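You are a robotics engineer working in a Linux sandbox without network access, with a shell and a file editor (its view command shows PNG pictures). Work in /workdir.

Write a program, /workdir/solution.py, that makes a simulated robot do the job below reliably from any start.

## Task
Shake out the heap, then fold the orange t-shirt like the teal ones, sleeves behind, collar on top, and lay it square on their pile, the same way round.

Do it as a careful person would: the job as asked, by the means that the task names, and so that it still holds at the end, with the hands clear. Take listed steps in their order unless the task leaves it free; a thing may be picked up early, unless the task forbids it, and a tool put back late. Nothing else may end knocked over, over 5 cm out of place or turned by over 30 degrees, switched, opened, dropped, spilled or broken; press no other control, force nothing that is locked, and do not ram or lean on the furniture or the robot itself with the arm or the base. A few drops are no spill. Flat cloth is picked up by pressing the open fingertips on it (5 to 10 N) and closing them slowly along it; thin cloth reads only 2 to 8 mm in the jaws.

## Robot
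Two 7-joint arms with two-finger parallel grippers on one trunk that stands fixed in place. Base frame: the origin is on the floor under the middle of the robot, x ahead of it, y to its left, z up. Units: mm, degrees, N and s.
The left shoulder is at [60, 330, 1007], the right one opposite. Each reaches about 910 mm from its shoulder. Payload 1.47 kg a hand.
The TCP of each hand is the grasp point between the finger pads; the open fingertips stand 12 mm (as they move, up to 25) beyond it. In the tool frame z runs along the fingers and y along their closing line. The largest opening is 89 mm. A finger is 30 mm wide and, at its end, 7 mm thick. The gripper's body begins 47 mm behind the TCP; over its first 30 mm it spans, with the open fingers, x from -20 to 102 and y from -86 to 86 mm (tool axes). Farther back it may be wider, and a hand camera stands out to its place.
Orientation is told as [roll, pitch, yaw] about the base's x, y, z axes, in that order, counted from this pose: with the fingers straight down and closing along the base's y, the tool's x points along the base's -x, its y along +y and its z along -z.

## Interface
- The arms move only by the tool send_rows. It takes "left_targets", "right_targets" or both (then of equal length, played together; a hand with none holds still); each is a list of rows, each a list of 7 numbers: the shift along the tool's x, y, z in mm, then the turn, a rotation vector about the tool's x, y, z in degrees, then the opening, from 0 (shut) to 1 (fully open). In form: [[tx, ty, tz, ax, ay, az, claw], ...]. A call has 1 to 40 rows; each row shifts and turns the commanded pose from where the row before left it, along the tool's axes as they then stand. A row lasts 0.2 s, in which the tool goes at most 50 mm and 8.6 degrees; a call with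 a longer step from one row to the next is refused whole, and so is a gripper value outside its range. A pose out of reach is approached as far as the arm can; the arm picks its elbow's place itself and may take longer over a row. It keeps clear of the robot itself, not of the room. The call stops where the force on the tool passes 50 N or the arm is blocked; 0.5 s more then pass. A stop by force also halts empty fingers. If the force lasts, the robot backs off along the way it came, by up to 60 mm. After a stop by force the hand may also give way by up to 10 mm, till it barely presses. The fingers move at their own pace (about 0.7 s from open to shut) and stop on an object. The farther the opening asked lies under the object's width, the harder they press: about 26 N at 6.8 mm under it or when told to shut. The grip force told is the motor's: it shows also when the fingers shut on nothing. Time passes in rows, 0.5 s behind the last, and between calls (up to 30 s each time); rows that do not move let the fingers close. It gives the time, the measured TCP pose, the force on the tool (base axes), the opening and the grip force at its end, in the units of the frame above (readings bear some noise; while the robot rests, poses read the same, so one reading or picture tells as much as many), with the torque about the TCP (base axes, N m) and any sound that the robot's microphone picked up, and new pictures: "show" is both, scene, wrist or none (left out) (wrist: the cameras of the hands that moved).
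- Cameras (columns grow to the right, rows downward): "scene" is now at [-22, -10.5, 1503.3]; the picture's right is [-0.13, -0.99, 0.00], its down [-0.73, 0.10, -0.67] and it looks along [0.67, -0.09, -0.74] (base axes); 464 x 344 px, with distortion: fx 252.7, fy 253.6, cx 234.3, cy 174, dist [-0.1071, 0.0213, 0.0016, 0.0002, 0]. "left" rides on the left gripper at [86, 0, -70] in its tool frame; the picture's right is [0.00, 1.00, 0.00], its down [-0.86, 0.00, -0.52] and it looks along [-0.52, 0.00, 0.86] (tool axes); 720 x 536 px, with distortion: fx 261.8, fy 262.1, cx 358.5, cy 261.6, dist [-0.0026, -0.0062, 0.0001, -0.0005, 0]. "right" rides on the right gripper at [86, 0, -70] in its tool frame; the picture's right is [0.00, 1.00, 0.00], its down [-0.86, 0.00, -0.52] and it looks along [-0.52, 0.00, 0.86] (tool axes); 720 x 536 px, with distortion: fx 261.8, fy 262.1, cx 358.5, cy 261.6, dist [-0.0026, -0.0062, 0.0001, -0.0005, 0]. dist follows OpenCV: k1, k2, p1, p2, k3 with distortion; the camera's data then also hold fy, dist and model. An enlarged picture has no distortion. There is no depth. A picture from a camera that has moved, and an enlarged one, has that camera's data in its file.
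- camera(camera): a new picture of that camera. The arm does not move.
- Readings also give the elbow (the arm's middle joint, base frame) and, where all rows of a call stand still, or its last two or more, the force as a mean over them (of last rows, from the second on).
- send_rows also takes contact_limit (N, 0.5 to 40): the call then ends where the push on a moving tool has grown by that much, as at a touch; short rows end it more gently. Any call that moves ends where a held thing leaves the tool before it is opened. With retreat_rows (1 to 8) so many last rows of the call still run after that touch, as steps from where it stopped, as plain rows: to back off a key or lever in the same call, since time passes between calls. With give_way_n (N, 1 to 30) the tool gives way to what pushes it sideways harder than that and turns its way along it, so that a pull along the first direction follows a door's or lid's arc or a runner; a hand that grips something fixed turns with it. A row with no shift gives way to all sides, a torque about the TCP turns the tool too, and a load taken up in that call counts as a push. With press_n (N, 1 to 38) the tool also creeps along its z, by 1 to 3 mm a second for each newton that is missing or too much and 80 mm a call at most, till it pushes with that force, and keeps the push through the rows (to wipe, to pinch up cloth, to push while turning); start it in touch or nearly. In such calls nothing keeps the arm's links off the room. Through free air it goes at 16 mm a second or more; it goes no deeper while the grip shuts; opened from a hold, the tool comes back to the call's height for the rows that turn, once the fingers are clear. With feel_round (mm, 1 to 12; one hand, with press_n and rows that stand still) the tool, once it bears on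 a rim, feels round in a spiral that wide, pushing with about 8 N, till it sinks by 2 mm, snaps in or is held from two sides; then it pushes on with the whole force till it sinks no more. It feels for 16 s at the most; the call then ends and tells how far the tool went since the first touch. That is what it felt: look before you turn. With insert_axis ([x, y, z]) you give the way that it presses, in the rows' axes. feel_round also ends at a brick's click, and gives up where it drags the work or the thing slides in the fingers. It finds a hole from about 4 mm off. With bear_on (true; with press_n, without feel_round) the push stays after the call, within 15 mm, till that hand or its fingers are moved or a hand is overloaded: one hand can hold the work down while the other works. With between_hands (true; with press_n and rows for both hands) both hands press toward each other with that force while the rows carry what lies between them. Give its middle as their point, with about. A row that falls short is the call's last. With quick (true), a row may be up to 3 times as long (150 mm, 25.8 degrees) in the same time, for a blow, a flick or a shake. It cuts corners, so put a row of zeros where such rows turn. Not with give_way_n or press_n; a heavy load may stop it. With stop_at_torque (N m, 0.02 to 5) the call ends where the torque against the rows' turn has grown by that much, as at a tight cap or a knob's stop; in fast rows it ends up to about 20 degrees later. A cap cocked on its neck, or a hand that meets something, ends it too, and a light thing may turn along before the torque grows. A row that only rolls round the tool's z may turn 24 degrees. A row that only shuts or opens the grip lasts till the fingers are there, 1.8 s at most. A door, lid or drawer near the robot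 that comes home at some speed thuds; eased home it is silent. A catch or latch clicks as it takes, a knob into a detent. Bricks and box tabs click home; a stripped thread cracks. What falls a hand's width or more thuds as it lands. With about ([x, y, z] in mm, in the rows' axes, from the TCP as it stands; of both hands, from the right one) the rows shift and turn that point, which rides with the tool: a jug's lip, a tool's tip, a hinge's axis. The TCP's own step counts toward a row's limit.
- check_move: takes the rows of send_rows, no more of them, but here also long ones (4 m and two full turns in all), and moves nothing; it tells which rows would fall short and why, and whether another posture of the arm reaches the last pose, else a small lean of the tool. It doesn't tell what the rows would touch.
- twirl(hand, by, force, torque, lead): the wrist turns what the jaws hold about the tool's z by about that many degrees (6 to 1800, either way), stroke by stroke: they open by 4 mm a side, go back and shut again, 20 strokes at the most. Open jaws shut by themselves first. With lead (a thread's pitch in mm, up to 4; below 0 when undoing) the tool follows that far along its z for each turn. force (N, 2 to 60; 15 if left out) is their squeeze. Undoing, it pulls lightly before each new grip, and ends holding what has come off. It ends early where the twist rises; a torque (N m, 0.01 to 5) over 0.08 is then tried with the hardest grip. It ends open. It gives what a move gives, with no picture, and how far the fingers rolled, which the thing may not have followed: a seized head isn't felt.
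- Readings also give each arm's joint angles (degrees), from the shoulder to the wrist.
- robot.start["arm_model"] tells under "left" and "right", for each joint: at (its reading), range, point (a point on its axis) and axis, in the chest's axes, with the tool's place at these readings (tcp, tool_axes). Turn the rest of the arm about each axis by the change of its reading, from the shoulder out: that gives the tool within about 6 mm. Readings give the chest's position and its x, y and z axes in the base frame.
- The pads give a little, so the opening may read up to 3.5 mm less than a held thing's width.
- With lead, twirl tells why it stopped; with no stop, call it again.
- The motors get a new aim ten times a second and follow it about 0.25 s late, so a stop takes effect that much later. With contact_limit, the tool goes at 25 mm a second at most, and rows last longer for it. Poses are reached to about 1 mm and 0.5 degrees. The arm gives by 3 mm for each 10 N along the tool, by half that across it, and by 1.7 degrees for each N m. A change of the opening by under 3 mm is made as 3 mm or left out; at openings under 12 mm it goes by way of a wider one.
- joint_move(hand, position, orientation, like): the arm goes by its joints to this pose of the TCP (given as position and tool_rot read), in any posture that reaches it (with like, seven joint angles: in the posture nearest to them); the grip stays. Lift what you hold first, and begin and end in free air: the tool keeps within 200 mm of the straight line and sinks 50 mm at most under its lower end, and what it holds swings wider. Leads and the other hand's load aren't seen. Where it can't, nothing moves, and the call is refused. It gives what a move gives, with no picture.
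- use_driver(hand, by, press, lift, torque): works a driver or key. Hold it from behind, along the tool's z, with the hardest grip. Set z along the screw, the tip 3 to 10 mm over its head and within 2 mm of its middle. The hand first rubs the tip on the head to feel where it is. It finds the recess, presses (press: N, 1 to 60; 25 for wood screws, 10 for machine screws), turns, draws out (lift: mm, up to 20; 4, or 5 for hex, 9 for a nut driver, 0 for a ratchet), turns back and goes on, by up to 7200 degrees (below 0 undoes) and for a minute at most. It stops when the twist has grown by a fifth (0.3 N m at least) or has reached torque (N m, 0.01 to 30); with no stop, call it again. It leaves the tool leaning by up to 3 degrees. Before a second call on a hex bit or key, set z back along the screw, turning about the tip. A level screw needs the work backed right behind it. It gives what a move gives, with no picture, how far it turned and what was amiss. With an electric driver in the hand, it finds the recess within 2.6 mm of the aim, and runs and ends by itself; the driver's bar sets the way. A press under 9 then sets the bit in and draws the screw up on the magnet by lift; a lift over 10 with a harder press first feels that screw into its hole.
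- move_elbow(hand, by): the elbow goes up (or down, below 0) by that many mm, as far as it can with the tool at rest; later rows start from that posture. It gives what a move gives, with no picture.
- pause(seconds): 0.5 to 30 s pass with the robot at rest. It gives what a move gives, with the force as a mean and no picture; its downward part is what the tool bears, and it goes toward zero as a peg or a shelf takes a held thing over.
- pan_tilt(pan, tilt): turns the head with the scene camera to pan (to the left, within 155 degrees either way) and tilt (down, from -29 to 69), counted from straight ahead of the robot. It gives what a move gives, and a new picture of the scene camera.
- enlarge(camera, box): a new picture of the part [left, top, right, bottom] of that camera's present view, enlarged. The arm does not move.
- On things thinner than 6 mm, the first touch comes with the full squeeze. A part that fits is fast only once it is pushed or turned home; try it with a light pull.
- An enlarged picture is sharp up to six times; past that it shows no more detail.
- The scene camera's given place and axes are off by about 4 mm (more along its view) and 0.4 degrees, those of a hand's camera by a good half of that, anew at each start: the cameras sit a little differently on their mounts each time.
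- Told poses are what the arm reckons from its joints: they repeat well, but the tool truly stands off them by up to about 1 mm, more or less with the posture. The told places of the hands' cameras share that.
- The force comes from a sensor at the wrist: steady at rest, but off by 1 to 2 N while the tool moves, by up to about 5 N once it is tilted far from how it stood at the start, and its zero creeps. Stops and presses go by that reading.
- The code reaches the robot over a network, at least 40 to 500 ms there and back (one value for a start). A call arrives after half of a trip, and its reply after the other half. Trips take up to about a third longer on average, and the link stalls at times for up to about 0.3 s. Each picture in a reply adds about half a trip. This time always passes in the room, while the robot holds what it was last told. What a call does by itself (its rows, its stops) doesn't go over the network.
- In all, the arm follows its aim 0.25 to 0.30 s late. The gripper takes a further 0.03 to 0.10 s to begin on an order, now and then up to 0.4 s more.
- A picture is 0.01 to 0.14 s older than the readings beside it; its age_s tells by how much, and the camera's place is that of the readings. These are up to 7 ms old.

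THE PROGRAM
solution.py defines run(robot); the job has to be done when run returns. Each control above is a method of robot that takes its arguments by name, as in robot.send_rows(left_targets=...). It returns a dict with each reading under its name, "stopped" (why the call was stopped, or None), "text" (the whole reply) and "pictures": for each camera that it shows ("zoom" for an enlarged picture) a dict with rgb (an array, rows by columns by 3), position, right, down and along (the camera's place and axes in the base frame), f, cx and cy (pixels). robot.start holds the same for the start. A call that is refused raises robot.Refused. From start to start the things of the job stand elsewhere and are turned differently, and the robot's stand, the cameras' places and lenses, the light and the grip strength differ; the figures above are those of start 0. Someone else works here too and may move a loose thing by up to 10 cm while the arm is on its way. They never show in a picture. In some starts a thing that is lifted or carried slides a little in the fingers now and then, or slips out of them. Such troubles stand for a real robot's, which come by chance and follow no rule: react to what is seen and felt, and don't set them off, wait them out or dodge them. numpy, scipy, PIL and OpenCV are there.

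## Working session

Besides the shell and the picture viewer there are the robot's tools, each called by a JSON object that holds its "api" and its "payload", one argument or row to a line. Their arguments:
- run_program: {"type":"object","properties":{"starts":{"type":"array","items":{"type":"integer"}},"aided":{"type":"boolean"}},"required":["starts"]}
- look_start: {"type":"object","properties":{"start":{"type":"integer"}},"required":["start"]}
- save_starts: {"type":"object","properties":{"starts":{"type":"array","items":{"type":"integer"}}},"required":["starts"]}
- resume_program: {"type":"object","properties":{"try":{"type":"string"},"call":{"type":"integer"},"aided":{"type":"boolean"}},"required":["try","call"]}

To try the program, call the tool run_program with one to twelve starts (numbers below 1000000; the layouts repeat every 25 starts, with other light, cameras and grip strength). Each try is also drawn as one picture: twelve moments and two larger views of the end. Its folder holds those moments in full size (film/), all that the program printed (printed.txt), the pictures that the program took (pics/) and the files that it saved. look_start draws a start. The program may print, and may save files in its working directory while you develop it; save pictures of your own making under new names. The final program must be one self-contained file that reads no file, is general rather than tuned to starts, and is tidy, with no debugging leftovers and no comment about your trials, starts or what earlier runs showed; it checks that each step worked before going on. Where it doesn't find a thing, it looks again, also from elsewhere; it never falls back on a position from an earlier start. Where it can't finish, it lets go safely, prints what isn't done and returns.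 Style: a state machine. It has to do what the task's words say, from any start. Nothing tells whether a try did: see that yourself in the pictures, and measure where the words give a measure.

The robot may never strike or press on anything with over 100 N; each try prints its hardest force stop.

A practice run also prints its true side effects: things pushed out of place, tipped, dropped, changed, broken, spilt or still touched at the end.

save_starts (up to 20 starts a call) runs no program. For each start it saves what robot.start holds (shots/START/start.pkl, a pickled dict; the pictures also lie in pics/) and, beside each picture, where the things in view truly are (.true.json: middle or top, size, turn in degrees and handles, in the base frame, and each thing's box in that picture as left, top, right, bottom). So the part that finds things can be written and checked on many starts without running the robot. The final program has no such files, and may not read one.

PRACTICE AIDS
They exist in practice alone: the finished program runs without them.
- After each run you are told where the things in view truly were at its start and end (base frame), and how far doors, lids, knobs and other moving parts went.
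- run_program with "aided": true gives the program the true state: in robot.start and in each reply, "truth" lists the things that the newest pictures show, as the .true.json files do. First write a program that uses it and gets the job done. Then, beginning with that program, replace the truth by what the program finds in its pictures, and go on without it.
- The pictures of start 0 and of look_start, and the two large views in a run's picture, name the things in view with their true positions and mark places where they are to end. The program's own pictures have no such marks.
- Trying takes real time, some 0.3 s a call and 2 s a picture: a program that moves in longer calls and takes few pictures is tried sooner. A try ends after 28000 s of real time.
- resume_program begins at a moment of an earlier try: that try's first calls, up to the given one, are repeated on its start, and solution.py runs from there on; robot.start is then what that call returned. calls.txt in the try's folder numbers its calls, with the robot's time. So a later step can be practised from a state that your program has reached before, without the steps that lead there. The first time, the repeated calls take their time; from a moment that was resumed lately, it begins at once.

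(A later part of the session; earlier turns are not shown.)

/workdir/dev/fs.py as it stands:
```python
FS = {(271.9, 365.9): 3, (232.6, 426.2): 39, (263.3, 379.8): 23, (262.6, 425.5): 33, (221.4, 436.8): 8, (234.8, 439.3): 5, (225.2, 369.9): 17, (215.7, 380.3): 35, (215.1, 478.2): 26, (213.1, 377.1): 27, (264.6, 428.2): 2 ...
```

```bash
cd /workdir; sed -n 420,800p dev/core.py
```

```text
    """Places to pinch at the outline's two farthest points, or at its far point and one side's near corner."""
    rim = outline(view.shirt)[::2]
    rim = rim[values_at(allowed, rim) > 0.5]
    if len(rim) < 10:
        raise Trouble('no edge of the shirt can be reached')
    if side is None:
        distances = cdist(rim, rim)
        ends = rim[list(np.unravel_index(distances.argmax(), distances.shape))]
    else:
        far = rim[rim[:, 0].argmax()]
        side = side or np.sign(rim[:, 1].min() + rim[:, 1].max() - 2 * far[1])
        ends = far, rim[(rim @ (-0.6, side)).argmax()]
    cloth = points(view.shirt)
    return [cloth[np.linalg.norm(cloth - end, axis=1) < 32].mean(0) for end in ends]


def find_hanging(picture, table, hands):
    """What the head sees of the shirt below the hands, whose middle is given."""
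    below, y = np.mgrid[0:int(hands[2] - table):2, -300:300:2]
    places = np.dstack([np.full(y.shape, hands[0] + 10), hands[1] + y, hands[2] - below])
    orange = hues(redraw([picture], places))[0] - View([picture], table).wood_red > 0.33
    cloth = largest_patch(orange, 2)
    if cloth.sum() < 3000:
        raise Trouble('no shirt hangs from the hands')
    body = cloth & (below > 120)
    front = (cloth & ~orange)[np.hypot(below - PRINT_TO_HEM + 15, y) < PRINT_RADIUS + 30]
    return Hanging(np.percentile(below[cloth], 99), y[body].mean() if body.any() else 0.0, front.mean() > 0.1)


# ---------------------------------------------------------------------------- motion

class Arms:
    """Moves the hands through poses and keeps watch on what they hold."""

    def __init__(self, robot):
        self.robot = robot
        self.reading = robot.start
        self.aim = {}
        self.holding = {}       # hand: the pose in which it pinched

    def rotation(self, hand):
        turn = Rotation.from_euler('xyz', self.reading[hand + '_tool_rot'], degrees=True)
        return turn.as_matrix() @ np.diag([-1.0, 1, -1])

    def tip(self, hand):
        return self.reading[hand + '_position'] + TIP * self.rotation(hand)[:, 2]

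    def poses(self, hands=SIDE):
        return {hand: np.r_[self.tip(hand), self.aim[hand][3:]] for hand in hands}

    def half_gap(self):
        return np.linalg.norm(self.tip('left') - self.tip('right')) / 2

    def park(self, z, hands=SIDE):
        """Takes the arms by their joints into the posture that every step starts from, elbows up and in."""
        places = {hand: np.array([600.0, 220 * SIDE[hand], z]) for hand in hands}
        waiting = sorted(hands, key=lambda hand: -np.linalg.norm(places[hand] - self.tip(OTHER[hand])))
        for hand in waiting:
            try:
                self.reading = self.robot.joint_move(hand=hand, position=list(places[hand] + (0, 0, TIP)),
                                                     orientation=[0, 0, 180], like=POSTURE)
            except self.robot.Refused:
                if waiting.count(hand) > 1:
                    raise
                waiting.append(hand)
                continue
            self.aim[hand] = pose(places[hand], z, claw=0.4)
            if self.reading['stopped']:
                raise Trouble(self.reading['stopped'])

    def plan(self, legs):
        """Cuts legs into rows of poses. A leg maps hands to poses and may name a 'step' or 'rows'."""
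        current = self.poses([hand for hand in SIDE if any(hand in leg for leg in legs)])
        path = []
        for leg in legs:
            goal = {hand: in_reach(hand, leg[hand]) if hand in leg else p for hand, p in current.items()}
            count = leg.get('rows', 1)
            for hand in goal:
                change = goal[hand] - current[hand]
                lean, spin = np.hypot(change[3], change[4]), abs(change[5])
                length = np.linalg.norm(change[:3]) + TIP * np.radians(lean)
                turn = 1.03 * np.hypot(lean, spin) + 0.3 * min(lean, spin)
                count = max(count, int(np.ceil(length / leg.get('step', 48))), int(np.ceil(turn / 8.3)))
            for share in np.arange(1, count + 1) / count:
                path.append({hand: in_reach(hand, p + share * (goal[hand] - p), limit=ARM_LENGTH + 6)
                             for hand, p in current.items()})
            current = goal
        return path

    def rows(self, hand, poses, speed):
        place, tool = np.array(self.reading[hand + '_position'], float), self.rotation(hand)
        if angle_between(tool, axes(self.aim[hand])) < 1:
            tool = axes(self.aim[hand])
        rows = []
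        for p in poses:
            shift = tool.T @ (p[:3] - TIP * axes(p)[:, 2] - place)
            turn = Rotation.from_matrix(tool.T @ axes(p)).as_rotvec(degrees=True)
            shift *= min(1, 49.8 * speed / (np.linalg.norm(shift) + 1e-9))
            turn *= min(1, 8.55 * speed / (np.linalg.norm(turn) + 1e-9))
            rows.append([*map(float, shift), *map(float, turn), float(np.clip(p[6], 0, 1))])
            place, tool = place + tool @ shift, tool @ Rotation.from_rotvec(turn, degrees=True).as_matrix()
        return rows

    def miss(self, row):
        return max(np.linalg.norm(p[:3] - self.tip(hand)) + 2 * angle_between(self.rotation(hand), axes(p))
                   for hand, p in row.items())

    def move(self, *legs, show='none', **options):
        """Plays the legs; a row that falls short is skipped, a few times. Returns the pictures."""
        path = self.plan(legs)
        for _ in range(5 + len(path) // 40):
            part = path[:40]
            targets = {hand + '_targets': self.rows(hand, [row[hand] for row in part], 3 if 'quick' in options else 1)
                       for hand in part[0]}
            self.reading = self.robot.send_rows(**targets, show=show, **options)
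            misses = [self.miss(row) for row in part]
            last = len(part) - 1 if misses[-1] < 12 and not self.reading['stopped'] else int(np.argmin(misses))
            self.aim.update(part[last])
            path = path[last + 1:]
            self.check_grips()
            if self.reading['stopped'] and 'contact_limit' not in options:
                raise Trouble(self.reading['stopped'])
            if self.reading['stopped'] or not path:
                return self.reading['pictures']
        raise Trouble('the arms cannot go that way')

    def check_grips(self):
        empty = [hand for hand in self.holding if self.reading[hand + '_opening'] < EMPTY]
        for hand in empty:
            del self.holding[hand]
        if empty:
            raise Trouble('no cloth in the %s hand' % ' and '.join(empty))

    def pinch(self, grips, drifts, press):
        """Presses the open fingertips on the cloth and closes them, drifting along the closing line."""
        self.move(*({hand: shifted(p, up=up) for hand, p in grips.items()} | {'rows': rows}
                    for up, rows in ((20, 1), (8, 2))))
        resting = {hand: self.reading[hand + '_ft_force'][2] for hand in grips}
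        for _ in range(8):
            rows = {hand + '_targets': [[0, 0, 0, 0, 0, 0, float(p[6])]] * 3 for hand, p in grips.items()}
            self.reading = self.robot.send_rows(**rows, press_n=press)
            if all(self.reading[hand + '_ft_force'][2] > min(resting[hand], 0) + 0.4 * press for hand in grips):
                break
        else:
            raise Trouble('the fingers found nothing to press on')
        rows = {}
        for hand, p in grips.items():
            claws = np.linspace(p[6], 0, round(p[6] / 0.075) + 1)[1:]
            step = axes(p).T @ np.r_[drifts[hand], 0] / len(claws)
            rows[hand + '_targets'] = [[*map(float, step), 0, 0, 0, float(claw)] for claw in claws]
            self.aim[hand] = shifted(p, claw=0)
        self.reading = self.robot.send_rows(**rows, press_n=press)
        self.holding.update(self.poses(grips))
        self.check_grips()

    def release(self, sweep, claw=0.3, sink=0.0):
        """Opens the holding hands and strokes the pinched edge down along `sweep` before they rise."""
        poses, self.holding = self.poses(self.holding), {}
        way = unit(bearing(sweep))
        self.move(*({hand: shifted(p, by, up, claw=claw) for hand, p in poses.items()} | pace
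                    for by, up, pace in ((5 * way, 2, {'rows': 3}), (0.4 * sweep, 3 - sink, {'step': 10}),
                                         (sweep, 3 - sink, {'step': 10}), (sweep, 90, {}))))


# ---------------------------------------------------------------------------- the job

class Job:
    """The state machine: each state is a method that returns the next one."""

    def __init__(self, robot):
        self.robot = robot
        self.arms = Arms(robot)
        self.tries = Counter()
        self.table = min(robot.start[hand + '_position'][2] for hand in SIDE) - 290    # until it is measured
        self.table_felt = False
        self.edge = self.lane = self.obstacles = self.bare = None
        self.pile = self.pile_top = None
        self.nudged = 0.0
        self.view = self.hem = self.front = self.side = None
        self.hem_place = self.fresh_side = None
        self.shaken = self.turned = self.smooth = False
        self.spreads = 0
        self.tucks = Counter()
        self.missing = 'the shirt is not shaken out, folded or on the pile'

    def run(self):
        state = self.survey
        while state:
            name = state.__name__
            self.tries[name] += 1
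            if self.tries[name] > MOST_TRIES.get(name, np.inf):
                state = self.give_up
                continue
            try:
                state = state()
            except (Trouble, self.robot.Refused) as trouble:
                print('%s: %s' % (name, trouble))
                state = self.recover if self.pile else self.survey

    # -- states

    def survey(self):
        """Finds the table, the pile and a free lane to work in, from two viewpoints."""
        self.arms.park(self.table + 215)
        overview = self.overview(aside=90 * (self.tries['survey'] - 1))
        rough = View(overview, self.table)
        teal = largest_patch(rough.teal, 4)
        if teal.sum() < 15000:
            raise Trouble('the teal pile is not in view')
        closeup = self.closeup(0.92 * points(teal).mean(0) + 0.08 * overview[0]['position'][:2])
        bare = eroded(rough.wood & View(closeup, self.table).wood, 15)
        self.table = surface_height(overview[0], closeup[0], bare, self.table + np.arange(-100, 100, 2))
        top = eroded(largest_patch(View(closeup, self.table + 40).teal, 4), 12)
        self.pile_top = surface_height(overview[0], closeup[0], top, self.table + np.arange(5, 150)) + 4
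        self.view = View(overview, self.table + 3)
        self.map_table()
        self.pile = find_pile(View(closeup, self.pile_top - 15))
        if not self.pile:
            raise Trouble('the teal pile is not in view')
        return self.shake_out if self.view.shirt.sum() > 8000 else self.look

    def sight_pile(self):
        """Finds the pile again after it has moved."""
        self.view = View(self.overview(), self.table + 3)
        teal = points(largest_patch(self.view.teal, 4))
        pile = len(teal) and find_pile(View(self.closeup(teal.mean(0)), self.pile_top - 15), self.pile.frame.along)
        if not pile:
            raise Trouble('the teal pile is not in view')
        self.pile = pile
        self.map_table()
        return self.look

    def look(self):
        """Looks at the shirt from above and chooses what it needs next."""
        self.arms.park(self.table + PARK_HEIGHT)
        for aside in (0, 200, -120):
            self.view = View(self.overview(aside), self.table + 3)
            if self.view.shirt.sum() > 8000:
                break
        else:
            print('The orange shirt is nowhere on the table.')
            return self.give_up
        x, y = points(self.view.shirt).mean(0)
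        if x > FARTHEST_PINCH - 40 or abs(y) > 180:
            return self.fetch
        if (self.view.teal & self.bare).sum() > 1200:
            return self.sight_pile
        if not self.shaken:
            return self.shake_out
        self.front = find_front(self.view, unit(0), self.pile.width)
        if self.smooth and self.front and self.lies_ready():
            self.spreads = 0
            return self.choose_fold()
        self.smooth = False
        self.tucks.clear()
        self.hem, self.hem_place = find_hem(self.view, self.hem_place), None
        if self.hem and self.spreads < 4:
            return self.spread
        return self.shake_out

    def shake_out(self):
        """Takes two ends of the heap, shakes it and draws it out, so that the hem comes to show."""
        far, other = find_ends(self.view, self.pinchable(), self.fresh_side)
        fresh = 0 if self.fresh_side is None else np.sign(far[1] - other[1])
        self.fresh_side, self.turned, self.spreads = None, False, 0
        self.take_ends(dict(zip(SIDE, sorted((far, other), key=lambda end: -end[1]))))
        if not self.table_felt:
            felt = min(p[2] - clearance(p) for p in self.arms.holding.values()) - 3
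            error = float(np.clip(felt - self.table, -25, 15))
            self.table, self.pile_top, self.table_felt = self.table + error, self.pile_top + error, True
        spins = dict.fromkeys(SIDE, 0)
        half, hanging = self.lift_and_shake(spins)
        self.shaken = True
        self.missing = 'the shirt is shaken out, but not folded or on the pile'
        self.draw_out(half, spins, hanging, self.edge + 30, 8)
        self.fresh_side = fresh
        return self.look

    def spread(self):
        """Hangs the shirt from its hem corners and lays it flat, or turns it if its front faces the robot."""
        corners, inward = np.maximum(self.hem.corners, (self.edge + 12, -np.inf)), self.hem.inward
        right, left = sorted(corners, key=lambda corner: -corner[0] if self.turned else corner[1])
        spin = wrapped(bearing(inward) + 90, -60, 180)
        choices = {wrapped(spin + flip + off): abs(off) + flip / 3 for flip in (0, 180) for off in range(-30, 31, 10)}
        self.fresh_side, self.turned, self.spreads = None, False, self.spreads + 1
        grips = {hand: self.clear_grip(hand, corner, self.surface(corner), choices, 0.35, self.lean_past(corner, other))
                 for hand, corner, other in (('left', left, right), ('right', right, left))}
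        self.take(grips, drift=15 * inward)
        spins = {hand: 90 * np.sign(wrapped(p[5] + 90 - bearing(left - right))) for hand, p in grips.items()}
        half, hanging = self.lift_and_shake(spins)
        if abs(2 * half - HEM_GRIP) > 35 or hanging.depth < HANG_LENGTH - 45:
            print('spread: the shirt does not hang from both hem corners')
            self.draw_out(half, spins, hanging, self.edge + 30, 8)
            self.fresh_side, self.spreads = 0, self.spreads + 1
        elif hanging.print_seen:
            self.turn(half)
        else:
            x_end = np.clip(HEM_X, self.edge + 6, self.edge + 20)
            self.draw_out(half, spins, Hanging(HANG_LENGTH, 0, False), x_end, HEM_SWEEP)
            self.hem_place, self.smooth = np.array([self.edge, self.lane]), True
        return self.look

    def tuck(self):
        """Peels one side up along its fold line and lays it back on top of the hanging sleeve."""
        front, side, shirt = self.front, self.side, self.view.shirt
        out = side * across(front.along)
        far, near = ('left', 'right')[::side]
        line = side * (self.pile.width / 2 - FOLD_SPREAD - (0 if self.tucks[-side] else FOLD_ROLL))
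        hem, shoulder = (np.median(end) for end in front.ends(shirt, line - side * np.arange(15.0)))
        low_end, high_end = front.at(hem + 17, line + side), front.at(shoulder - 28, line - side * FOLD_TAPER)
        low_end += front.along * max(0, self.edge + 14 - low_end[0])
        spin = bearing(front.along)
        self.take({far: touching(far, high_end + 3 * out, self.table, spin, TUCK_CLAW),
                   near: touching(near, low_end + 3 * out, self.table, spin, TUCK_CLAW, NEAR_LEAN * front.along)},
                  drift=-7 * out)
        held = self.arms.poses()
        self.tucks[side] += 1
        self.smooth = False
        self.arms.move(*({hand: shifted(p, front.along * pull * (0.15 if hand == far else -0.85) - out * inward, up)
                          for hand, p in held.items()} | {'step': step}
                         for inward, up, pull, step in TUCK_PATH))
        self.arms.release(TUCK_SWEEP * out)
        self.smooth = True
        return self.look

    def nudge(self):
        """Slides a pile that lies beyond the right arm's reach a little nearer, pushing on its left side."""
        frame, length, width = self.pile
        out, travel = across(frame.along), self.nudge_needed()
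        beside = pose(frame.at(0.3 * length, width / 2 + 40), self.table + 7, spin=bearing(out))
        self.nudged += travel
        self.arms.move({'left': shifted(beside, up=140)}, {'left': shifted(beside, up=55)})
        self.arms.move({'left': beside, 'step': 5}, {'left': shifted(beside, -(25 + travel) * out), 'step': 5},
                       contact_limit=12)
        pushed = self.arms.poses()['left']
        self.arms.move({'left': shifted(pushed, 20 * out, 5), 'step': 15}, {'left': shifted(pushed, 20 * out, 140)})
        return self.sight_pile

    def stack(self):
        """Lifts the strip at the line that halves it and lays the hanging packet on the pile."""
        front, shirt, left = self.front, self.view.shirt, across(self.front.along)
        fold = front.ends(shirt, np.arange(-70.0, 71, 2))[1].max() - self.pile.length - STACK_EXTRA - 4
        edges = [np.median(edge) for edge in front.sides(shirt, fold + np.arange(-5.0, 25))]
        self.take({hand: touching(hand, front.at(fold, edges[side > 0] - STACK_INSET * side), self.table,
                                  bearing(side * left), STACK_CLAW, -STACK_LEAN * side * left)
                   for hand, side in SIDE.items()}, drift=7 * front.along, hover=90, press=STACK_PRESS)
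        held = self.arms.poses()
        self.smooth = False
        self.missing = 'the shirt is not folded on the pile'
        self.arms.move(*({hand: shifted(p, front.along * ahead + left * SIDE[hand] * STACK_PULL / 2, up,
                                        -left * SIDE[hand] * (STACK_ROLL - STACK_LEAN) * min(up / 140, 1))
                          for hand, p in held.items()} | {'step': 30}
                         for ahead, up in ((10, 35), (60, 140), (100, 240), (60, self.pile_top - self.table + 280))))
        self.lay_on_pile()
        return self.inspect

    def inspect(self):
        """Measures the packet against the pile; one that is not neat is folded anew."""
        frame, length, width = self.pile
        self.arms.park(self.table + PARK_HEIGHT, ['right'])
        self.view = view = View(self.closeup(frame.origin), self.pile_top + 12, gap=35)
        low, high = frame.sides(view.shirt, np.arange(-0.4 * length, 0.33 * length, 4))
        near, far = frame.ends(view.shirt, np.arange(-0.37 * width, 0.37 * width, 4))
        beyond = np.r_[-low - width / 2, high - width / 2, -near - length / 2, far.max() - length / 2]
        uncovered = opened(view.teal, 3) & (ndimage.distance_transform_edt(~view.shirt) > MOST_SHORTFALL + 10)
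        front = find_front(view, frame.along, width)
        if not front or front.along @ frame.along < np.cos(np.radians(10)):
            self.missing = 'the shirt on the pile is not smooth, with its collar in the middle'
        elif uncovered.sum() > 300:
            self.missing = 'the shirt does not cover the pile'
        elif beyond.max() > MOST_OVERHANG or beyond.min() < -MOST_SHORTFALL:
            self.missing = 'the shirt is not square on the pile (%.0f mm off)' % abs(beyond).max()
        else:
            print('The shirt lies folded on the pile, within %.0f mm of its edges.' % abs(beyond).max())
            return self.finish
        print('inspect: %s' % self.missing)
        return self.fetch if self.tries['inspect'] < MOST_TRIES['inspect'] else self.give_up

    def fetch(self):
        """Lifts the shirt with one hand from where two cannot work on it, as from the pile."""
        middle = points(self.view.shirt).mean(0)
```

```bash
cd /workdir; sed -n 800,1100p dev/core.py; cat dev/v17.py; cat dev/build.sh
```

```text
        middle = points(self.view.shirt).mean(0)
        self.view = View(self.closeup(middle), self.surface(middle) + 10)
        inside = np.minimum(ndimage.distance_transform_edt(self.view.shirt), 30) * self.pinchable()
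        if inside.max() < 5:
            raise Trouble('the shirt cannot be reached')
        places = points(inside == inside.max())
        place = places[places[:, 0].argmax()]
        hand = 'left' if place[1] > 0 else 'right'
        self.arms.park(self.table + PARK_HEIGHT)
        self.take({hand: self.end_grip(hand, place, 20)}, hover=90)
        self.smooth = False
        self.missing = 'the shirt is not folded on the pile'
        self.arms.move({hand: shifted(self.arms.poses()[hand], up=250), 'step': 30})
        return self.recover

    def recover(self):
        """Puts down what is still held: where it was pinched, or drawn out along the lane."""
        arms = self.arms
        poses = arms.poses()
        free = {hand: shifted(p, up=max(0, self.surface(p[:2]) + 65 - p[2]), claw=0.4)
                for hand, p in poses.items() if hand not in arms.holding}
        if free:
            arms.move(free)
            arms.park(self.table + PARK_HEIGHT, free)
        if any(np.linalg.norm(poses[hand][:3] - p[:3]) > 210 for hand, p in arms.holding.items()):
            half = min(arms.half_gap(), 200) * (len(arms.holding) - 1)
            high = self.table + HANG_HEIGHT + 40
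            arms.move({hand: shifted(poses[hand], up=max(0, high - 100 - poses[hand][2])) for hand in arms.holding},
                      *({hand: pose((x, self.lane + SIDE[hand] * half), z, spin=poses[hand][5]) for hand in arms.holding}
                        | {'step': 38} for x, z in ((HANG_X, high), (850, high - 30), (self.edge + 40, self.table + 15))))
            self.fresh_side = None
        elif arms.holding:
            arms.move({hand: shifted(p, up=8) for hand, p in arms.holding.items()} | {'step': 25})
        if arms.holding:
            arms.release(-8 * unit(0), claw=0.45)
        return self.look

    def give_up(self):
        """Lets go and reports what is left undone."""
        print('Not done: %s.' % self.missing)
        self.arms.holding = {}
        try:
            self.arms.move({hand: shifted(p, up=2, claw=0.6) for hand, p in self.arms.poses(self.arms.aim).items()})
            self.finish()
        except (Trouble, self.robot.Refused) as trouble:
            print('The hands could not be drawn back: %s' % trouble)

    def finish(self):
        self.arms.move({hand: shifted(p, up=max(0, self.table + 160 - p[2]))
                        for hand, p in self.arms.poses(self.arms.aim).items()})

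    # -- seeing

    def pictures_from(self, xy, height):
        """A wide and an enlarged picture from the left hand."""
        wide = self.arms.move({'left': pose(xy, self.table + height, (18, 0), claw=1)}, show='wrist')['left']
        return [wide, self.robot.enlarge(camera='left', box=[130, 0, 590, 342])['pictures']['zoom']]

    def overview(self, aside=0):
        return self.pictures_from((610, 50 + aside), 410)

    def closeup(self, xy):
        return self.pictures_from(np.clip(xy - (40, 0), (450, 0), (720, 500)), 290)

    def map_table(self):
        """Finds the table's near edge, what stands on it, and a free lane."""
        view = self.view
        top = opened(view.wood | view.shirt, 8)[:, -150 - CORNER[1]:150 - CORNER[1]]
        self.edge = float(np.median(top.argmax(0)) + CORNER[0])
        self.obstacles = opened(view.grey & ~view.shirt, 5)
        self.obstacles[:int(self.edge) + 200 - CORNER[0]] = False
        taken = points(self.obstacles | opened(view.teal, 5))
        taken = taken[taken[:, 0] < self.edge + 470, 1]
        self.lane = min(max(LANE, taken[taken < 0].max(initial=-300) + 190), taken[taken > 0].min(initial=300) - 190)
        self.bare = eroded(view.wood, 6)

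    def pinchable(self):
        """The part of the table within reach and clear of what stands on it."""
        allowed = eroded(~self.obstacles, 30)
        allowed[:int(self.edge) + 8 - CORNER[0]] = allowed[FARTHEST_PINCH - CORNER[0]:] = False
        return allowed

    def surface(self, xy):
        """Height of what lies under a place: the pile or the table."""
        frame, length, width = self.pile
        offset = xy - frame.origin
        on_pile = abs(offset @ frame.along) < length / 2 + 15 and abs(offset @ across(frame.along)) < width / 2 + 15
        return self.pile_top if on_pile else self.table

    def headroom(self, p):
        """How far the hand's knuckles and camera stay above what lies under them."""
        return min(z - (self.table + 85 if values_at(self.obstacles, [(x, y)])[0] else self.surface(np.array([x, y])))
                   for x, y, z in p[:3] + HAND_BODY @ axes(p).T)

    def clear_grip(self, hand, xy, z, spins, claw, lean=(0, 0)):
        """The most upright touching pose that is in reach and has headroom; `spins` maps spins to their cost."""
        def cost(p):
            faults = max(0, 15 - self.headroom(p)) + max(0, arm_span(hand, p) - ARM_LENGTH)
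            return spins[p[5]] + np.hypot(*p[3:5]) + 8 * faults

        return min((touching(hand, xy, z, spin, claw, lean) for spin in spins if abs(spin) < 135), key=cost)

    def end_grip(self, hand, xy, thickness):
        return self.clear_grip(hand, xy, self.surface(xy) + thickness, {-SIDE[hand] * off: off for off in (0, 30, 60, 90)}, 0.42)

    @staticmethod
    def lean_past(place, other):
        """The nearer of two hands in line leans its wrist back, away from the other arm."""
        return (NEAR_LEAN, 0) if other[0] - place[0] > 200 else (0, 0)

    def lies_ready(self):
        """Whether the shirt lies at full length, in the lane, collar away from the robot."""
        front = self.front
        hem = np.median(front.ends(self.view.shirt, np.arange(-60.0, 61, 5))[0])
        low, high = front.sides(self.view.shirt, np.arange(hem + 40, -40, 10))
        widths = [np.median(edge * side) > 130 or self.tucks[side] for side, edge in ((-1, low), (1, high))]
        return (abs(hem + PRINT_TO_HEM) < 35 and all(widths) and abs(bearing(front.along)) < 10
                and abs(front.origin[1] - self.lane) < 50 and abs(front.origin[0] - PRINT_TO_HEM - self.edge) < 45)

    def choose_fold(self):
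        edges = self.front.sides(self.view.shirt, np.arange(20 - PRINT_TO_HEM, PRINT_TO_COLLAR, 4))
        for self.side, edge in zip((-1, 1), edges):
            if (edge * self.side).max() > self.pile.width / 2 + 16 and self.tucks[self.side] < 2:
                return self.tuck
        return self.nudge if self.nudge_needed() > 6 else self.stack

    def nudge_needed(self):
        """How far the pile's side should be pushed to bring its collar end within the right arm's reach."""
        frame, length, width = self.pile
        room = frame.sample(self.view.wood, 0.3 * length + np.arange(-20.0, 21), width / 2 + np.arange(60.0, 110))
        lacking = length / 2 - STACK_SHORT - self.farthest_over_pile(width / 2 - 24, self.pile_top + length)
        return min(lacking, MOST_NUDGE / 0.8 - self.nudged) if room.mean() > 0.5 else 0

    def still_there(self, picture, xy):
        """Whether a hand's camera sees the cloth round xy as the last look did."""
        view = View([picture], self.view.z)
        around = xy + np.mgrid[-45:46:3, -45:46:3].reshape(2, -1).T
        known = values_at(view.orange | view.wood, around) > 0.9
        changed = abs(values_at(view.orange, around) - values_at(self.view.orange, around)) > 0.5
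        return known.mean() < 0.25 or changed[known].mean() < 0.25

    # -- handling

    def take(self, grips, drift=None, hover=65, press=PRESS):
        """Hovers over the grips, makes sure the cloth has not been moved, and pinches it."""
        above = {hand: shifted(p, up=hover) for hand, p in grips.items()}
        legs = [above]
        if len(grips) == 2:
            gap = grips['left'][:2] - grips['right'][:2]
            near = 'left' if gap[0] < 0 else 'right'
            if abs(gap[0]) > abs(gap[1]):
                legs.insert(0, above | {near: shifted(above[near], (100, 190 * SIDE[near]), 50, -above[near][3:5])})
            elif gap[1] < 240:
                legs.insert(0, {hand: shifted(p, (0, 60 * SIDE[hand]), 30) for hand, p in above.items()})
        pictures = self.arms.move(*legs, show='wrist')
        if not all(self.still_there(pictures[hand], p[:2]) for hand, p in grips.items()):
            raise Trouble('the shirt has been moved')
        self.arms.pinch(grips, {hand: 7 * SIDE[hand] * -across(unit(p[5])) if drift is None else drift
                                for hand, p in grips.items()}, press)

    def take_ends(self, ends):
        """Pinches two ends; if they lie too close for that, the first is drawn aside before the second."""
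        grips = {hand: self.end_grip(hand, end, 0 if self.table_felt else 12) for hand, end in ends.items()}
        if ends['left'][1] - ends['right'][1] > 230:
            self.take(grips, hover=130)
            return
        first, second = ('right', 'left') if ends['left'][1] > 0 else ('left', 'right')
        side = SIDE[first]
        self.arms.move({second: pose((540, side * min(side * ends[first][1] - 300, -210)), self.table + 200, claw=0.42)})
        self.take({first: grips[first]}, hover=130)
        held = self.arms.poses()[first]
        way = unit(side * np.clip(abs(bearing(ends[first] - ends[second])), 70, 110))
        place = np.maximum(ends[second] + 215 * way, (self.edge + 20, -np.inf))
        height = max(held[2], self.surface(place)) + 28
        self.arms.move({first: pose(held, height, held[3:5], held[5])}, {first: pose(place, height)})
        self.take({second: grips[second]}, hover=130)

    def lift_and_shake(self, spins):
        """Lifts the shirt clear, draws it taut and shakes it. Returns half the hands' gap and the sight."""
        arms = self.arms
        held = arms.poses()
        start, gap = (held['left'][:2] + held['right'][:2]) / 2, held['left'][:2] - held['right'][:2]
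        centre, z = np.array([HANG_X, 0]), self.table + HANG_HEIGHT
        half, angle = max(0.45 * np.linalg.norm(gap), 105), wrapped(bearing(gap), -90)
        arms.move({hand: shifted(p, up=40) for hand, p in held.items()},
                  *(abreast(start + share * (centre - start), half, z - lower, spins, angle + share * (90 - angle))
                    for share, lower in ((0.2, 230), (0.6, 90), (1, 0))))
        arms.move({hand: shifted(p, (0, SIDE[hand] * (285 - half))) for hand, p in arms.poses().items()} | {'step': 5},
                  contact_limit=TAUT)
        half = arms.half_gap() - 1.5 * TAUT
        top = abreast(centre, half, z + 80, spins)
        bottom = {hand: shifted(p, up=-100) for hand, p in top.items()}
        arms.move(top)
        pictures = arms.move(*(leg | {'step': 140} for leg in (bottom, bottom, top, top, bottom, bottom)),
                             quick=True, show='scene')
        return half, find_hanging(pictures['scene'], self.table, np.r_[centre, z - 20])

    def draw_out(self, half, spins, hanging, x_end, sweep):
        """Lowers the hanging shirt while drawing it toward the robot, and lets go at x_end, clear of the pile."""
        depth, y = np.clip(hanging.depth, 220, HANG_LENGTH), self.lane - np.clip(hanging.middle, -50, 50)
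        frame, length, width = self.pile
        left = min(y + half, frame.at(np.array([-length, length]) / 2, -width / 2)[:, 1].min() - 40)
        right = max(left - 2 * half, RIGHT_LIMIT)
        y_end, half_end = (left + right) / 2, (left - right) / 2
        last = abreast(np.array([x_end, y_end]), half_end, self.table + 30, spins, lean=(HEM_LEAN, 0))
        for p in last.values():
            p[2] = self.table + 5 + clearance(p, 0.3)
        first = np.array([min(x_end + depth + 15, 895), y, self.table + depth + 15, half])
        legs = []
        for share in (0, 0, 1 / 3, 2 / 3, 1):
            x, y, z, half = first + share * (np.array([x_end + 35, y_end, last['left'][2] + 22, half_end]) - first)
            legs.append(abreast(np.array([x, y]), half, z, spins, lean=(HEM_LEAN * share, 0)) | {'step': 38 if share else 48})
        self.arms.move(*legs, last | {'step': 20})
        self.arms.release(-sweep * unit(0))

    def turn(self, half):
        """Lays the hem down a quarter turn round, so that the hands can swap corners and turn it on."""
        x = self.edge + 45 + half
        spins = dict.fromkeys(SIDE, 90)
        legs = [abreast(np.array([x, self.lane + y]), half, self.table + up, spins, angle, lean)
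                for y, up, angle, lean in ((60, 390, 45, (0, 0)), (120, 220, 0, (15, 0)), (-15, 45, 0, (20, 0)),
                                           (-45, 30, 0, (20, 0)))]
        for p in legs[-1].values():
            p[2] = self.table + 5 + clearance(p, 0.3)
        self.arms.move(*legs[:2], legs[2] | {'step': 35}, legs[3] | {'step': 18})
        self.arms.release(HEM_SWEEP * unit(-90))
        self.turned, self.hem_place = True, np.array([x, self.lane - 65])

    def farthest_over_pile(self, half, z):
        """The farthest u over the pile to which the right hand can carry the packet."""
        us = np.arange(-200.0, 201)
        offsets = np.c_[self.pile.frame.at(us, -half), np.full(len(us), z)] - SHOULDER['right']
        return us[np.linalg.norm(offsets, axis=1) < FULL_REACH].max(initial=us[0])

    def over_pile(self, half, u, z, roll):
        """Poses that hold the packet's fold across the pile at u."""
        frame = self.pile.frame
        u = min(u, self.farthest_over_pile(half, z))
        ahead, left = np.r_[frame.along, 0], np.r_[across(frame.along), 0]
        along = Rotation.from_rotvec(-LAY_LEAN * left, degrees=True).apply((0, 0, -1))
        return {hand: pointing(hand, np.r_[frame.at(u, side * half), z],
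                               *Rotation.from_rotvec(-side * roll * ahead, degrees=True).apply([along, side * left]))
                for hand, side in SIDE.items()}

    def lay_on_pile(self):
        """Touches the collar down at the pile's collar end and draws the fold back to its other end."""
        arms, half, length = self.arms, self.arms.half_gap(), self.pile.length
        top = self.pile_top + length + STACK_EXTRA - STACK_BITE - 10
        first, last = min(length / 2 - STACK_SHORT, self.farthest_over_pile(half, top)), STACK_BITE - length / 2
        ready = self.over_pile(half, first - 10, top + 32, STACK_ROLL)
        arms.move(self.over_pile(half, -length / 2, top + 55, STACK_ROLL) | {'step': 30},
                  ready | {'step': 22}, ready | {'rows': 4})
        arms.move(self.over_pile(half, first, top + 32, STACK_ROLL) | {'rows': 2},
                  *(self.over_pile(half, first + share * (last - first), top + share * (self.pile_top + 26 - top),
                                   STACK_ROLL + (STACK_LEAN - STACK_ROLL) * share ** 2) | {'step': step}
                    for share, step in ((0, 48), (0.2, 25), (0.5, 22), (0.85, 20))),
                  self.over_pile(half, last, self.pile_top + 17, STACK_LEAN) | {'step': 10})
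        arms.release(-45 * self.pile.frame.along, claw=0.35, sink=SINK)


def run(robot):
    Job(robot).run()
LIMIT = 620; TRUST = False
VARS = {25: dict(slips=[('lay_on_pile', ['right'], .6)]), 30: dict(slips=[('lift_and_shake<spread', ['left'], .5, 'quick')]),
        32: dict(slips=[('tuck', ['right'], .5)]), 33: dict(fail_first=True), 35: dict(slips=[('draw_out<shake_out', ['right'], .4)]),
        26: dict(slips=[('turn', ['left'], .4)])}
#!/bin/sh
cd /workdir; cat dev/core.py dev/fs.py dev/$1.py dev/dbg.py > solution.py; python3 -m py_compile solution.py && echo built
```

```bash
cd /workdir; cat dev/dbg.py; cat dev/show.py; cat dev/mock2.py; cat dev/ed.py
```

```text
# ---- dev wrapper
import builtins, pickle, time, sys
_log = open('log.txt', 'w'); _t0 = time.time(); D = dict(T=None, P=None, n=0, clock=0)
def print(*a):
    _log.write(' '.join(map(str, a)) + '\n'); _log.flush()
def _note(l):
    for t in l.get('truth', []) or []:
        if 'orange' in t['name']: D['T'] = t; D['fresh'] = True
        if 'teal' in t['name'] and t['centre'][2] > 765: D['P'] = t
def _keep(tag, pics):
    D['n'] += 1; pickle.dump(dict(pictures=pics, T=D['T'], P=D['P']), open('%02d_%s.pkl' % (D['n'], tag), 'wb'))
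class Proxy:
    def __init__(s, r): s.r = r; s.start = r.start; s.Refused = r.Refused; _note(r.start); s.k = 0
    def __getattr__(s, name):
        def call(**k):
            fs = []; f = sys._getframe(1)
            while f and len(fs) < 4: fs.append(f.f_code.co_name); f = f.f_back
            if name == 'send_rows' and D.get('trace') and fs[1] == 'tuck' and len(k['left_targets']) > 12:
                n = len(k['left_targets']); cuts = [0] + list(range(8, n, 2)) + [n]
                for a, b in zip(cuts, cuts[1:]):
                    l = s.r.send_rows(left_targets=k['left_targets'][a:b], right_targets=k['right_targets'][a:b], show='scene'); _note(l)
                    h = min(SIDE, key=lambda h: l[h + '_position'][0]); print('TRACE', h, np.int_(l[h + '_position'] + 25 * (Rotation.from_euler('xyz', l[h + '_tool_rot'], degrees=True).as_matrix() @ [0, 0, -1.])).tolist(), np.int_(D['T']['own_corners']).tolist())
                return l
            if name == 'send_rows' and D.get('slips'):
                for sl in D['slips']:
                    where, hands, share = sl[:3]; rows = k.get(hands[0] + '_targets')
                    if '<'.join(fs).startswith('move<' + where) and rows and rows[0][6] == 0 and len(rows) > 4 and (len(sl) < 4 or sl[3] in k):
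                        D['slips'].remove(sl); n = int(len(rows) * share); print('INJECT', sl)
                        for h in SIDE:
                            if h + '_targets' in k: k[h + '_targets'] = k[h + '_targets'][:n] + [[0] * 6 + [c if h in hands else 0] for c in (.35, .35, .35, .35, 0, 0, 0, 0)]
                        break
            D['fresh'] = False; l = getattr(s.r, name)(**k); _note(l); s.k += 1; D['clock'] = l.get('clock', D['clock'])
            if name in ('enlarge', 'camera'): return l
            print('#%d %s t=%.1f w=%.0f' % (s.k, '<'.join(x for x in fs if x not in ('move', 'run', 'inner')), l['clock'], time.time() - _t0), ' | '.join(
                '%s %s op%.1f F%s e%.0f' % (h[0], np.int_(np.round(l[h + '_position'] + 25 * (Rotation.from_euler('xyz', l[h + '_tool_rot'], degrees=True).as_matrix() @ [0, 0, -1.]))).tolist(), l[h + '_opening'], l[h + '_ft_force'], l[h + '_elbow'][1]) + ' q%s' % np.int_(l[h + '_joint angles']).tolist() for h in SIDE))
            extra = [t for t in l['text'].split('\n') if t and not any(t.startswith(x) for x in ('clock', 'left_', 'right_', 'chest', 'head', 'left joints', 'right joints', 'stops so'))]
            extra = [t for t in extra if 'as much as was asked' not in t]
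            if extra: print('  !!', extra)
            if D['fresh'] and 'own_corners' in D['T']: print('     T', np.int_(D['T']['own_corners']).tolist(), D['T']['neck'], D['T']['lies_open'], D['T']['top_z'])
            return l
        return call
def _wrap(name, fmt=lambda r: r):
    f = globals()[name]
    def inner(*a, **k):
        r = f(*a, **k); print('  ', name, fmt(r)); return r
    globals()[name] = inner
np.set_printoptions(precision=2, suppress=True, legacy='1.25' if np.__version__ >= '2' else False)
for _n in ('surface_height', 'find_pile', 'find_hem', 'find_front', 'find_ends', 'find_hanging'): _wrap(_n)
def _final(tag):
    fr = Frame(np.array(D['P']['centre'][:2]), unit(D['P']['yaw'] + 90)); T = D['T']
    uv = lambda q: (int((np.array(q[:2]) - fr.origin) @ fr.along), int((np.array(q[:2]) - fr.origin) @ across(fr.along)))
    cs = sorted(map(uv, T['corners'])); cs = sorted(cs[:2], key=lambda q: q[1]) + sorted(cs[2:], key=lambda q: q[1])
    print(tag, *cs, 'w', cs[1][1] - cs[0][1], cs[3][1] - cs[2][1], 'neck', uv(T['neck']), 'own', *map(uv, T['own_corners']), 'top', T['top_z'], 'size', T.get('size'))
class DevJob(Job):
    last = 'survey'
    def pictures_from(s, xy, height):
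        p = Job.pictures_from(s, xy, height); who = sys._getframe(2).f_code.co_name
        _keep({'look': s.last, 'inspect': 'final'}.get(who, who), dict(left=p[0], zoom=p[1]))
        if who == 'inspect':
            if D.get('stereo', True): _keep('second', dict(zoom=Job.pictures_from(s, xy + (60, -50), height)[1]))
            c = project(s.robot.start['pictures']['scene'], np.array([[[*s.pile.frame.origin, 790.]]])); u, v = int(c[0][0, 0]), int(c[1][0, 0])
            _keep('oblique', dict(zoom=s.robot.enlarge(camera='scene', box=[u - 60, v - 45, u + 60, v + 45])['pictures']['zoom'])); _final('FINAL')
            if D.get('fail_first') and s.tries['inspect'] == 1: globals()['MOST_OVERHANG'] = -50
            elif D.get('fail_first'): globals()['MOST_OVERHANG'] = 16
        if who == 'sight_pile' and D['P']: print('PILE', D['P']['centre'], D['P']['yaw'])
        return p
    def lay_on_pile(s):
        l = s.robot.camera(camera='scene'); c = project(l['pictures']['scene'], ((s.arms.tip('left') + s.arms.tip('right')) / 2 - (0, 0, 120))[None, None]); u, v = int(c[0][0, 0]), int(c[1][0, 0])
        _keep('carry', dict(zoom=s.robot.enlarge(camera='scene', box=[u - 70, v - 52, u + 70, v + 52])['pictures']['zoom'])); print('   CARRY', D['T'] and D['T']['own_corners'])
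        return Job.lay_on_pile(s)
    def nudge_needed(s):
        r = Job.nudge_needed(s); fr, l, w = s.pile; print('NEED %.0f lacking %.0f' % (r, l / 2 - STACK_SHORT - s.farthest_over_pile(w / 2 - 24, s.pile_top + l))); return r
    def map_table(s): Job.map_table(s); print('   edge', s.edge, 'lane', s.lane, 'table', s.table, 'pile_top', s.pile_top)
    def still_there(s, picture, xy):
        view = View([picture], s.view.z); around = xy + np.mgrid[-45:46:3, -45:46:3].reshape(2, -1).T
        known = values_at(view.orange | view.wood, around) > 0.9; changed = abs(values_at(view.orange, around) - values_at(s.view.orange, around)) > 0.5
        print('   still', xy, round(known.mean(), 2), round(changed[known].mean(), 2) if known.any() else None)
        return Job.still_there(s, picture, xy) or D.get('trust')
    def choose_fold(s):
        lo, hi = s.front.sides(s.view.shirt, np.arange(-240., 150, 30)); print('   strip', np.int_(lo).tolist(), np.int_(hi).tolist()); return Job.choose_fold(s)
def _state(name):
    def inner(s):
        print('==', name, 'table', s.table)
        if name != 'look': s.last = name
        if D['clock'] > D['limit'] and name not in ('inspect', 'stack'): print('dev time limit'); return None
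        return getattr(Job, name)(s)
    inner.__name__ = name; setattr(DevJob, name, inner)
for _n in [n for n in MOST_TRIES.keys() | {'look', 'inspect'} if hasattr(Job, n)]: _state(_n)
def run(robot):
    k = FS.get((round(robot.start['pictures']['scene']['f'], 1), round(robot.start['left_position'][0], 1))); D['limit'] = LIMIT
    V = VARS.get(k, {}); print(k, {a: b for a, b in V.items() if a != 'TUCK_PATH'}); D.update({a: b for a, b in V.items() if a.islower()}); globals().update({a: b for a, b in V.items() if not a.islower()})
    D.setdefault('trust', TRUST)
    DevJob(Proxy(robot)).run()
import sys,glob,json,pickle; sys.path.insert(0,'/workdir/dev')
from cam import *
def load(path):
    p={k:(np.array(v) if isinstance(v,list) else v) for k,v in json.load(open(path[:-4]+'.json')).items()}
    p['rgb']=cv2.imread(path)[...,::-1].copy(); return p
def mont(ims,cols,h=None,name='/tmp/m.png'):
    h=h or max(i.shape[0] for i in ims)
    ims=[cv2.resize(i,(int(i.shape[1]*h/i.shape[0]),h),interpolation=cv2.INTER_AREA if h<i.shape[0] else cv2.INTER_CUBIC) for i in ims]
    rows=[np.hstack(ims[i:i+cols]) for i in range(0,len(ims),cols)]
    w=max(r.shape[1] for r in rows)
    save(name,np.vstack([np.pad(r,((0,0),(0,w-r.shape[1]),(0,0))) for r in rows]))
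def top(path,z=743,box=(400,950,-350,350),s=1.0):
    p=load(path) if isinstance(path,str) else path
    return grid(ortho(p,z,*box,s),*box,s)
def tag(im,t):
    im=im.copy(); cv2.putText(im,str(t),(5,im.shape[0]-8),0,0.6,(255,255,0),2); return im
def pk(path):
    d=pickle.load(open(path,'rb')); p=d['pictures']; return p.get('zoom') or p.get('left'), d.get('T')
def toppk(path,box=(400,950,-300,300),s=1.0,z=743):
    p,T=pk(path); im=ortho(p,z,*box,s)
    if T:
        for q,c in zip(T['own_corners']+[T['neck']],[(0,255,0)]*2+[(0,255,255)]*2+[(255,0,255)]):
            cv2.circle(im,(int((box[3]-q[1])/s),int((box[1]-q[0])/s)),3,c,-1)
    for x in range(-(-box[0]//100)*100,box[1],100): cv2.putText(im,'-%d'%x,(0,int((box[1]-x)/s)+4),0,0.4,(255,255,255))
    for y in range(-(-box[2]//100)*100,box[3],100): cv2.putText(im,'|%d'%y,(int((box[3]-y)/s)-1,10),0,0.4,(255,255,255))
    return tag(im,path.split('/')[-2][4:]+' '+path.split('/')[-1][:-4]+(' %.2f'%T['lies_open'] if T else ''))
def stages(run,starts,tags,h=300):
    ims=[]
    for s in starts:
        fs=sorted(glob.glob(f'/workdir/runs/{run}_start{s}/*.pkl')); fs=[f for f in fs if any(f[:-4].endswith(t) for t in tags)]
        row=[toppk(f,(450,850,180,520),1.0,800) if 'final' in f else toppk(f,(410,910,-230,230)) for f in fs]
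        ims.append(np.hstack([cv2.resize(i,(int(i.shape[1]*h/i.shape[0]),h),interpolation=cv2.INTER_AREA) for i in row]))
    mont(ims,1,h)
def finals(run,starts,h=250,cols=9,extra=('carry','oblique')):
    ims=[]
    for s in starts:
        f=sorted(glob.glob(f'/workdir/runs/{run}_start{s}/*_final.pkl'))
        if not f: continue
        d=pickle.load(open(f[-1],'rb')); P=d['P']; box=(470,820,195,515); im=toppk(f[-1],box,1.0,797)
        if P:
            a=np.radians(P['yaw']+90); u=np.array([np.cos(a),np.sin(a)]); v=np.array([-u[1],u[0]])
            c=[np.array(P['centre'][:2])+i*114.5*u+j*94.5*v for i,j in ((1,1),(1,-1),(-1,-1),(-1,1))]
            cv2.polylines(im,[np.int32([(box[3]-q[1],box[1]-q[0]) for q in c])],True,(0,255,255),1)
        ims.append(im)
        for t in extra:
            g=sorted(glob.glob(f'/workdir/runs/{run}_start{s}/*_{t}.pkl'))
            if g: r=pk(g[-1])[0]['rgb']; w=r.shape[1]; ims.append(np.ascontiguousarray(r[:,w//7:w-w//7]))
    mont(ims,cols,h)
def brief(run,starts):
    for s in starts:
        out=[]; n=0
        for l in open(f'/workdir/runs/{run}_start{s}/log.txt'):
            l=l.strip()
            if l.startswith('=='):
                if l.split()[1]!='look': out.append(l.split()[1])
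            elif l.startswith('!!'):
                n+=1
                l=l[3:].replace('hand out of reach, approached as far as the arm can: ','').replace('the arm would meet the other arm','MEET')
                if n<4: out.append(l[:110])
            elif l[0] not in '#T' and not l.startswith(('find_','still','strip','surface','edge','hardest','CARRY')) or l.startswith('The'): out.append('<'+l[:230]+'>')
        if n>3: out.append('(%d !!)'%n)
        print(' '.join(out))
def seq(run,s,first=0,last=99,cols=6,h=270,box=(380,930,-330,330)):
    fs=[f for f in sorted(glob.glob(f'/workdir/runs/{run}_start{s}/*.pkl')) if not any(t in f for t in ('carry','second','oblique','survey','sight'))]
    return [toppk(f,box) for f in fs if first<=int(f.split('/')[-1].split('_')[0])<=last]
"""Dry run of core.py with canned looks."""
import sys,pickle,json; sys.path.insert(0,'/workdir/dev')
from mock import Mock
from show import load
exec(open('/workdir/dev/core.py').read()); np.set_printoptions(precision=1,suppress=True)
def mk(start,looks,pile=(640,355,5),seen=(0,),**consts):
    globals().update(consts)
    m=Mock(start,looks); it=iter(looks); sn=iter(seen)
    globals()['find_hanging']=lambda *a: Hanging(410,0,bool(next(sn,0)))
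    class J(Job):
        def survey(s):
            s.arms.park(955); s.pictures_from((610,50),410,1); s.pictures_from((600,330),290,1)
            s.table=740; s.pile_top=781; s.view=View([m.start['pictures']['left']],743); s.map_table(); s.edge=447; s.lane=9; s.bare&=False
            s.pile=Pile(Frame(np.array(pile[:2],float),unit(pile[2])),213,178); return s.shake_out
        def pictures_from(s,xy,h,skip=0):
            m.cur=m.start['pictures']|{'zoom':0}; Job.pictures_from(s,xy,h)
            if skip: return
            p=pickle.load(open('/workdir/runs/'+next(it),'rb'))['pictures']; print('  t',round(m.t),'calls',m.calls); return [p['left'],p['zoom']]
        def still_there(s,*a): return True
        def clear_grip(s,*a):
            p=Job.clear_grip(s,*a); print('   grip',a[0],p,round(s.headroom(p))); return p
    for n in MOST_TRIES.keys()-{'survey','relay'}|{'inspect'}:
        def f(s,n=n): print('==',n); return getattr(Job,n)(s)
        f.__name__=n; setattr(J,n,f)
    try: J(m).run(); print('end',round(m.t))
    except StopIteration: print('out of pictures')
if __name__=='__main__':
    R='016_start47/'; import glob,os; F=[R+os.path.basename(f) for f in sorted(glob.glob('/workdir/runs/'+R+'*.pkl'))]; print(F)
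    mk(47,[F[2],F[3],F[4],F[5],F[5],F[1],F[5],F[7],F[7],F[2]],pile=(666,352,10),seen=(0,0))
    R='016_start38/'; F=[R+os.path.basename(f) for f in sorted(glob.glob('/workdir/runs/'+R+'*.pkl'))]; print(F)
    mk(38,['016_start39/08_shake_out.pkl',F[2],F[3],F[4],F[5],F[7],F[9],F[9],F[2]],pile=(633,355,0),seen=(0,0,1))
class Ed:
    def __init__(s,f='/workdir/dev/core.py'): s.f=f; s.s=open(f).read()
    def rep(s,a,b,n=1):
        assert s.s.count(a)==n,(a,s.s.count(a)); s.s=s.s.replace(a,b)
    def between(s,a,b,new):
        i=s.s.index(a); j=s.s.index(b,i); s.s=s.s[:i]+new+s.s[j:]
    def save(s): open(s.f,'w').write(s.s)
```

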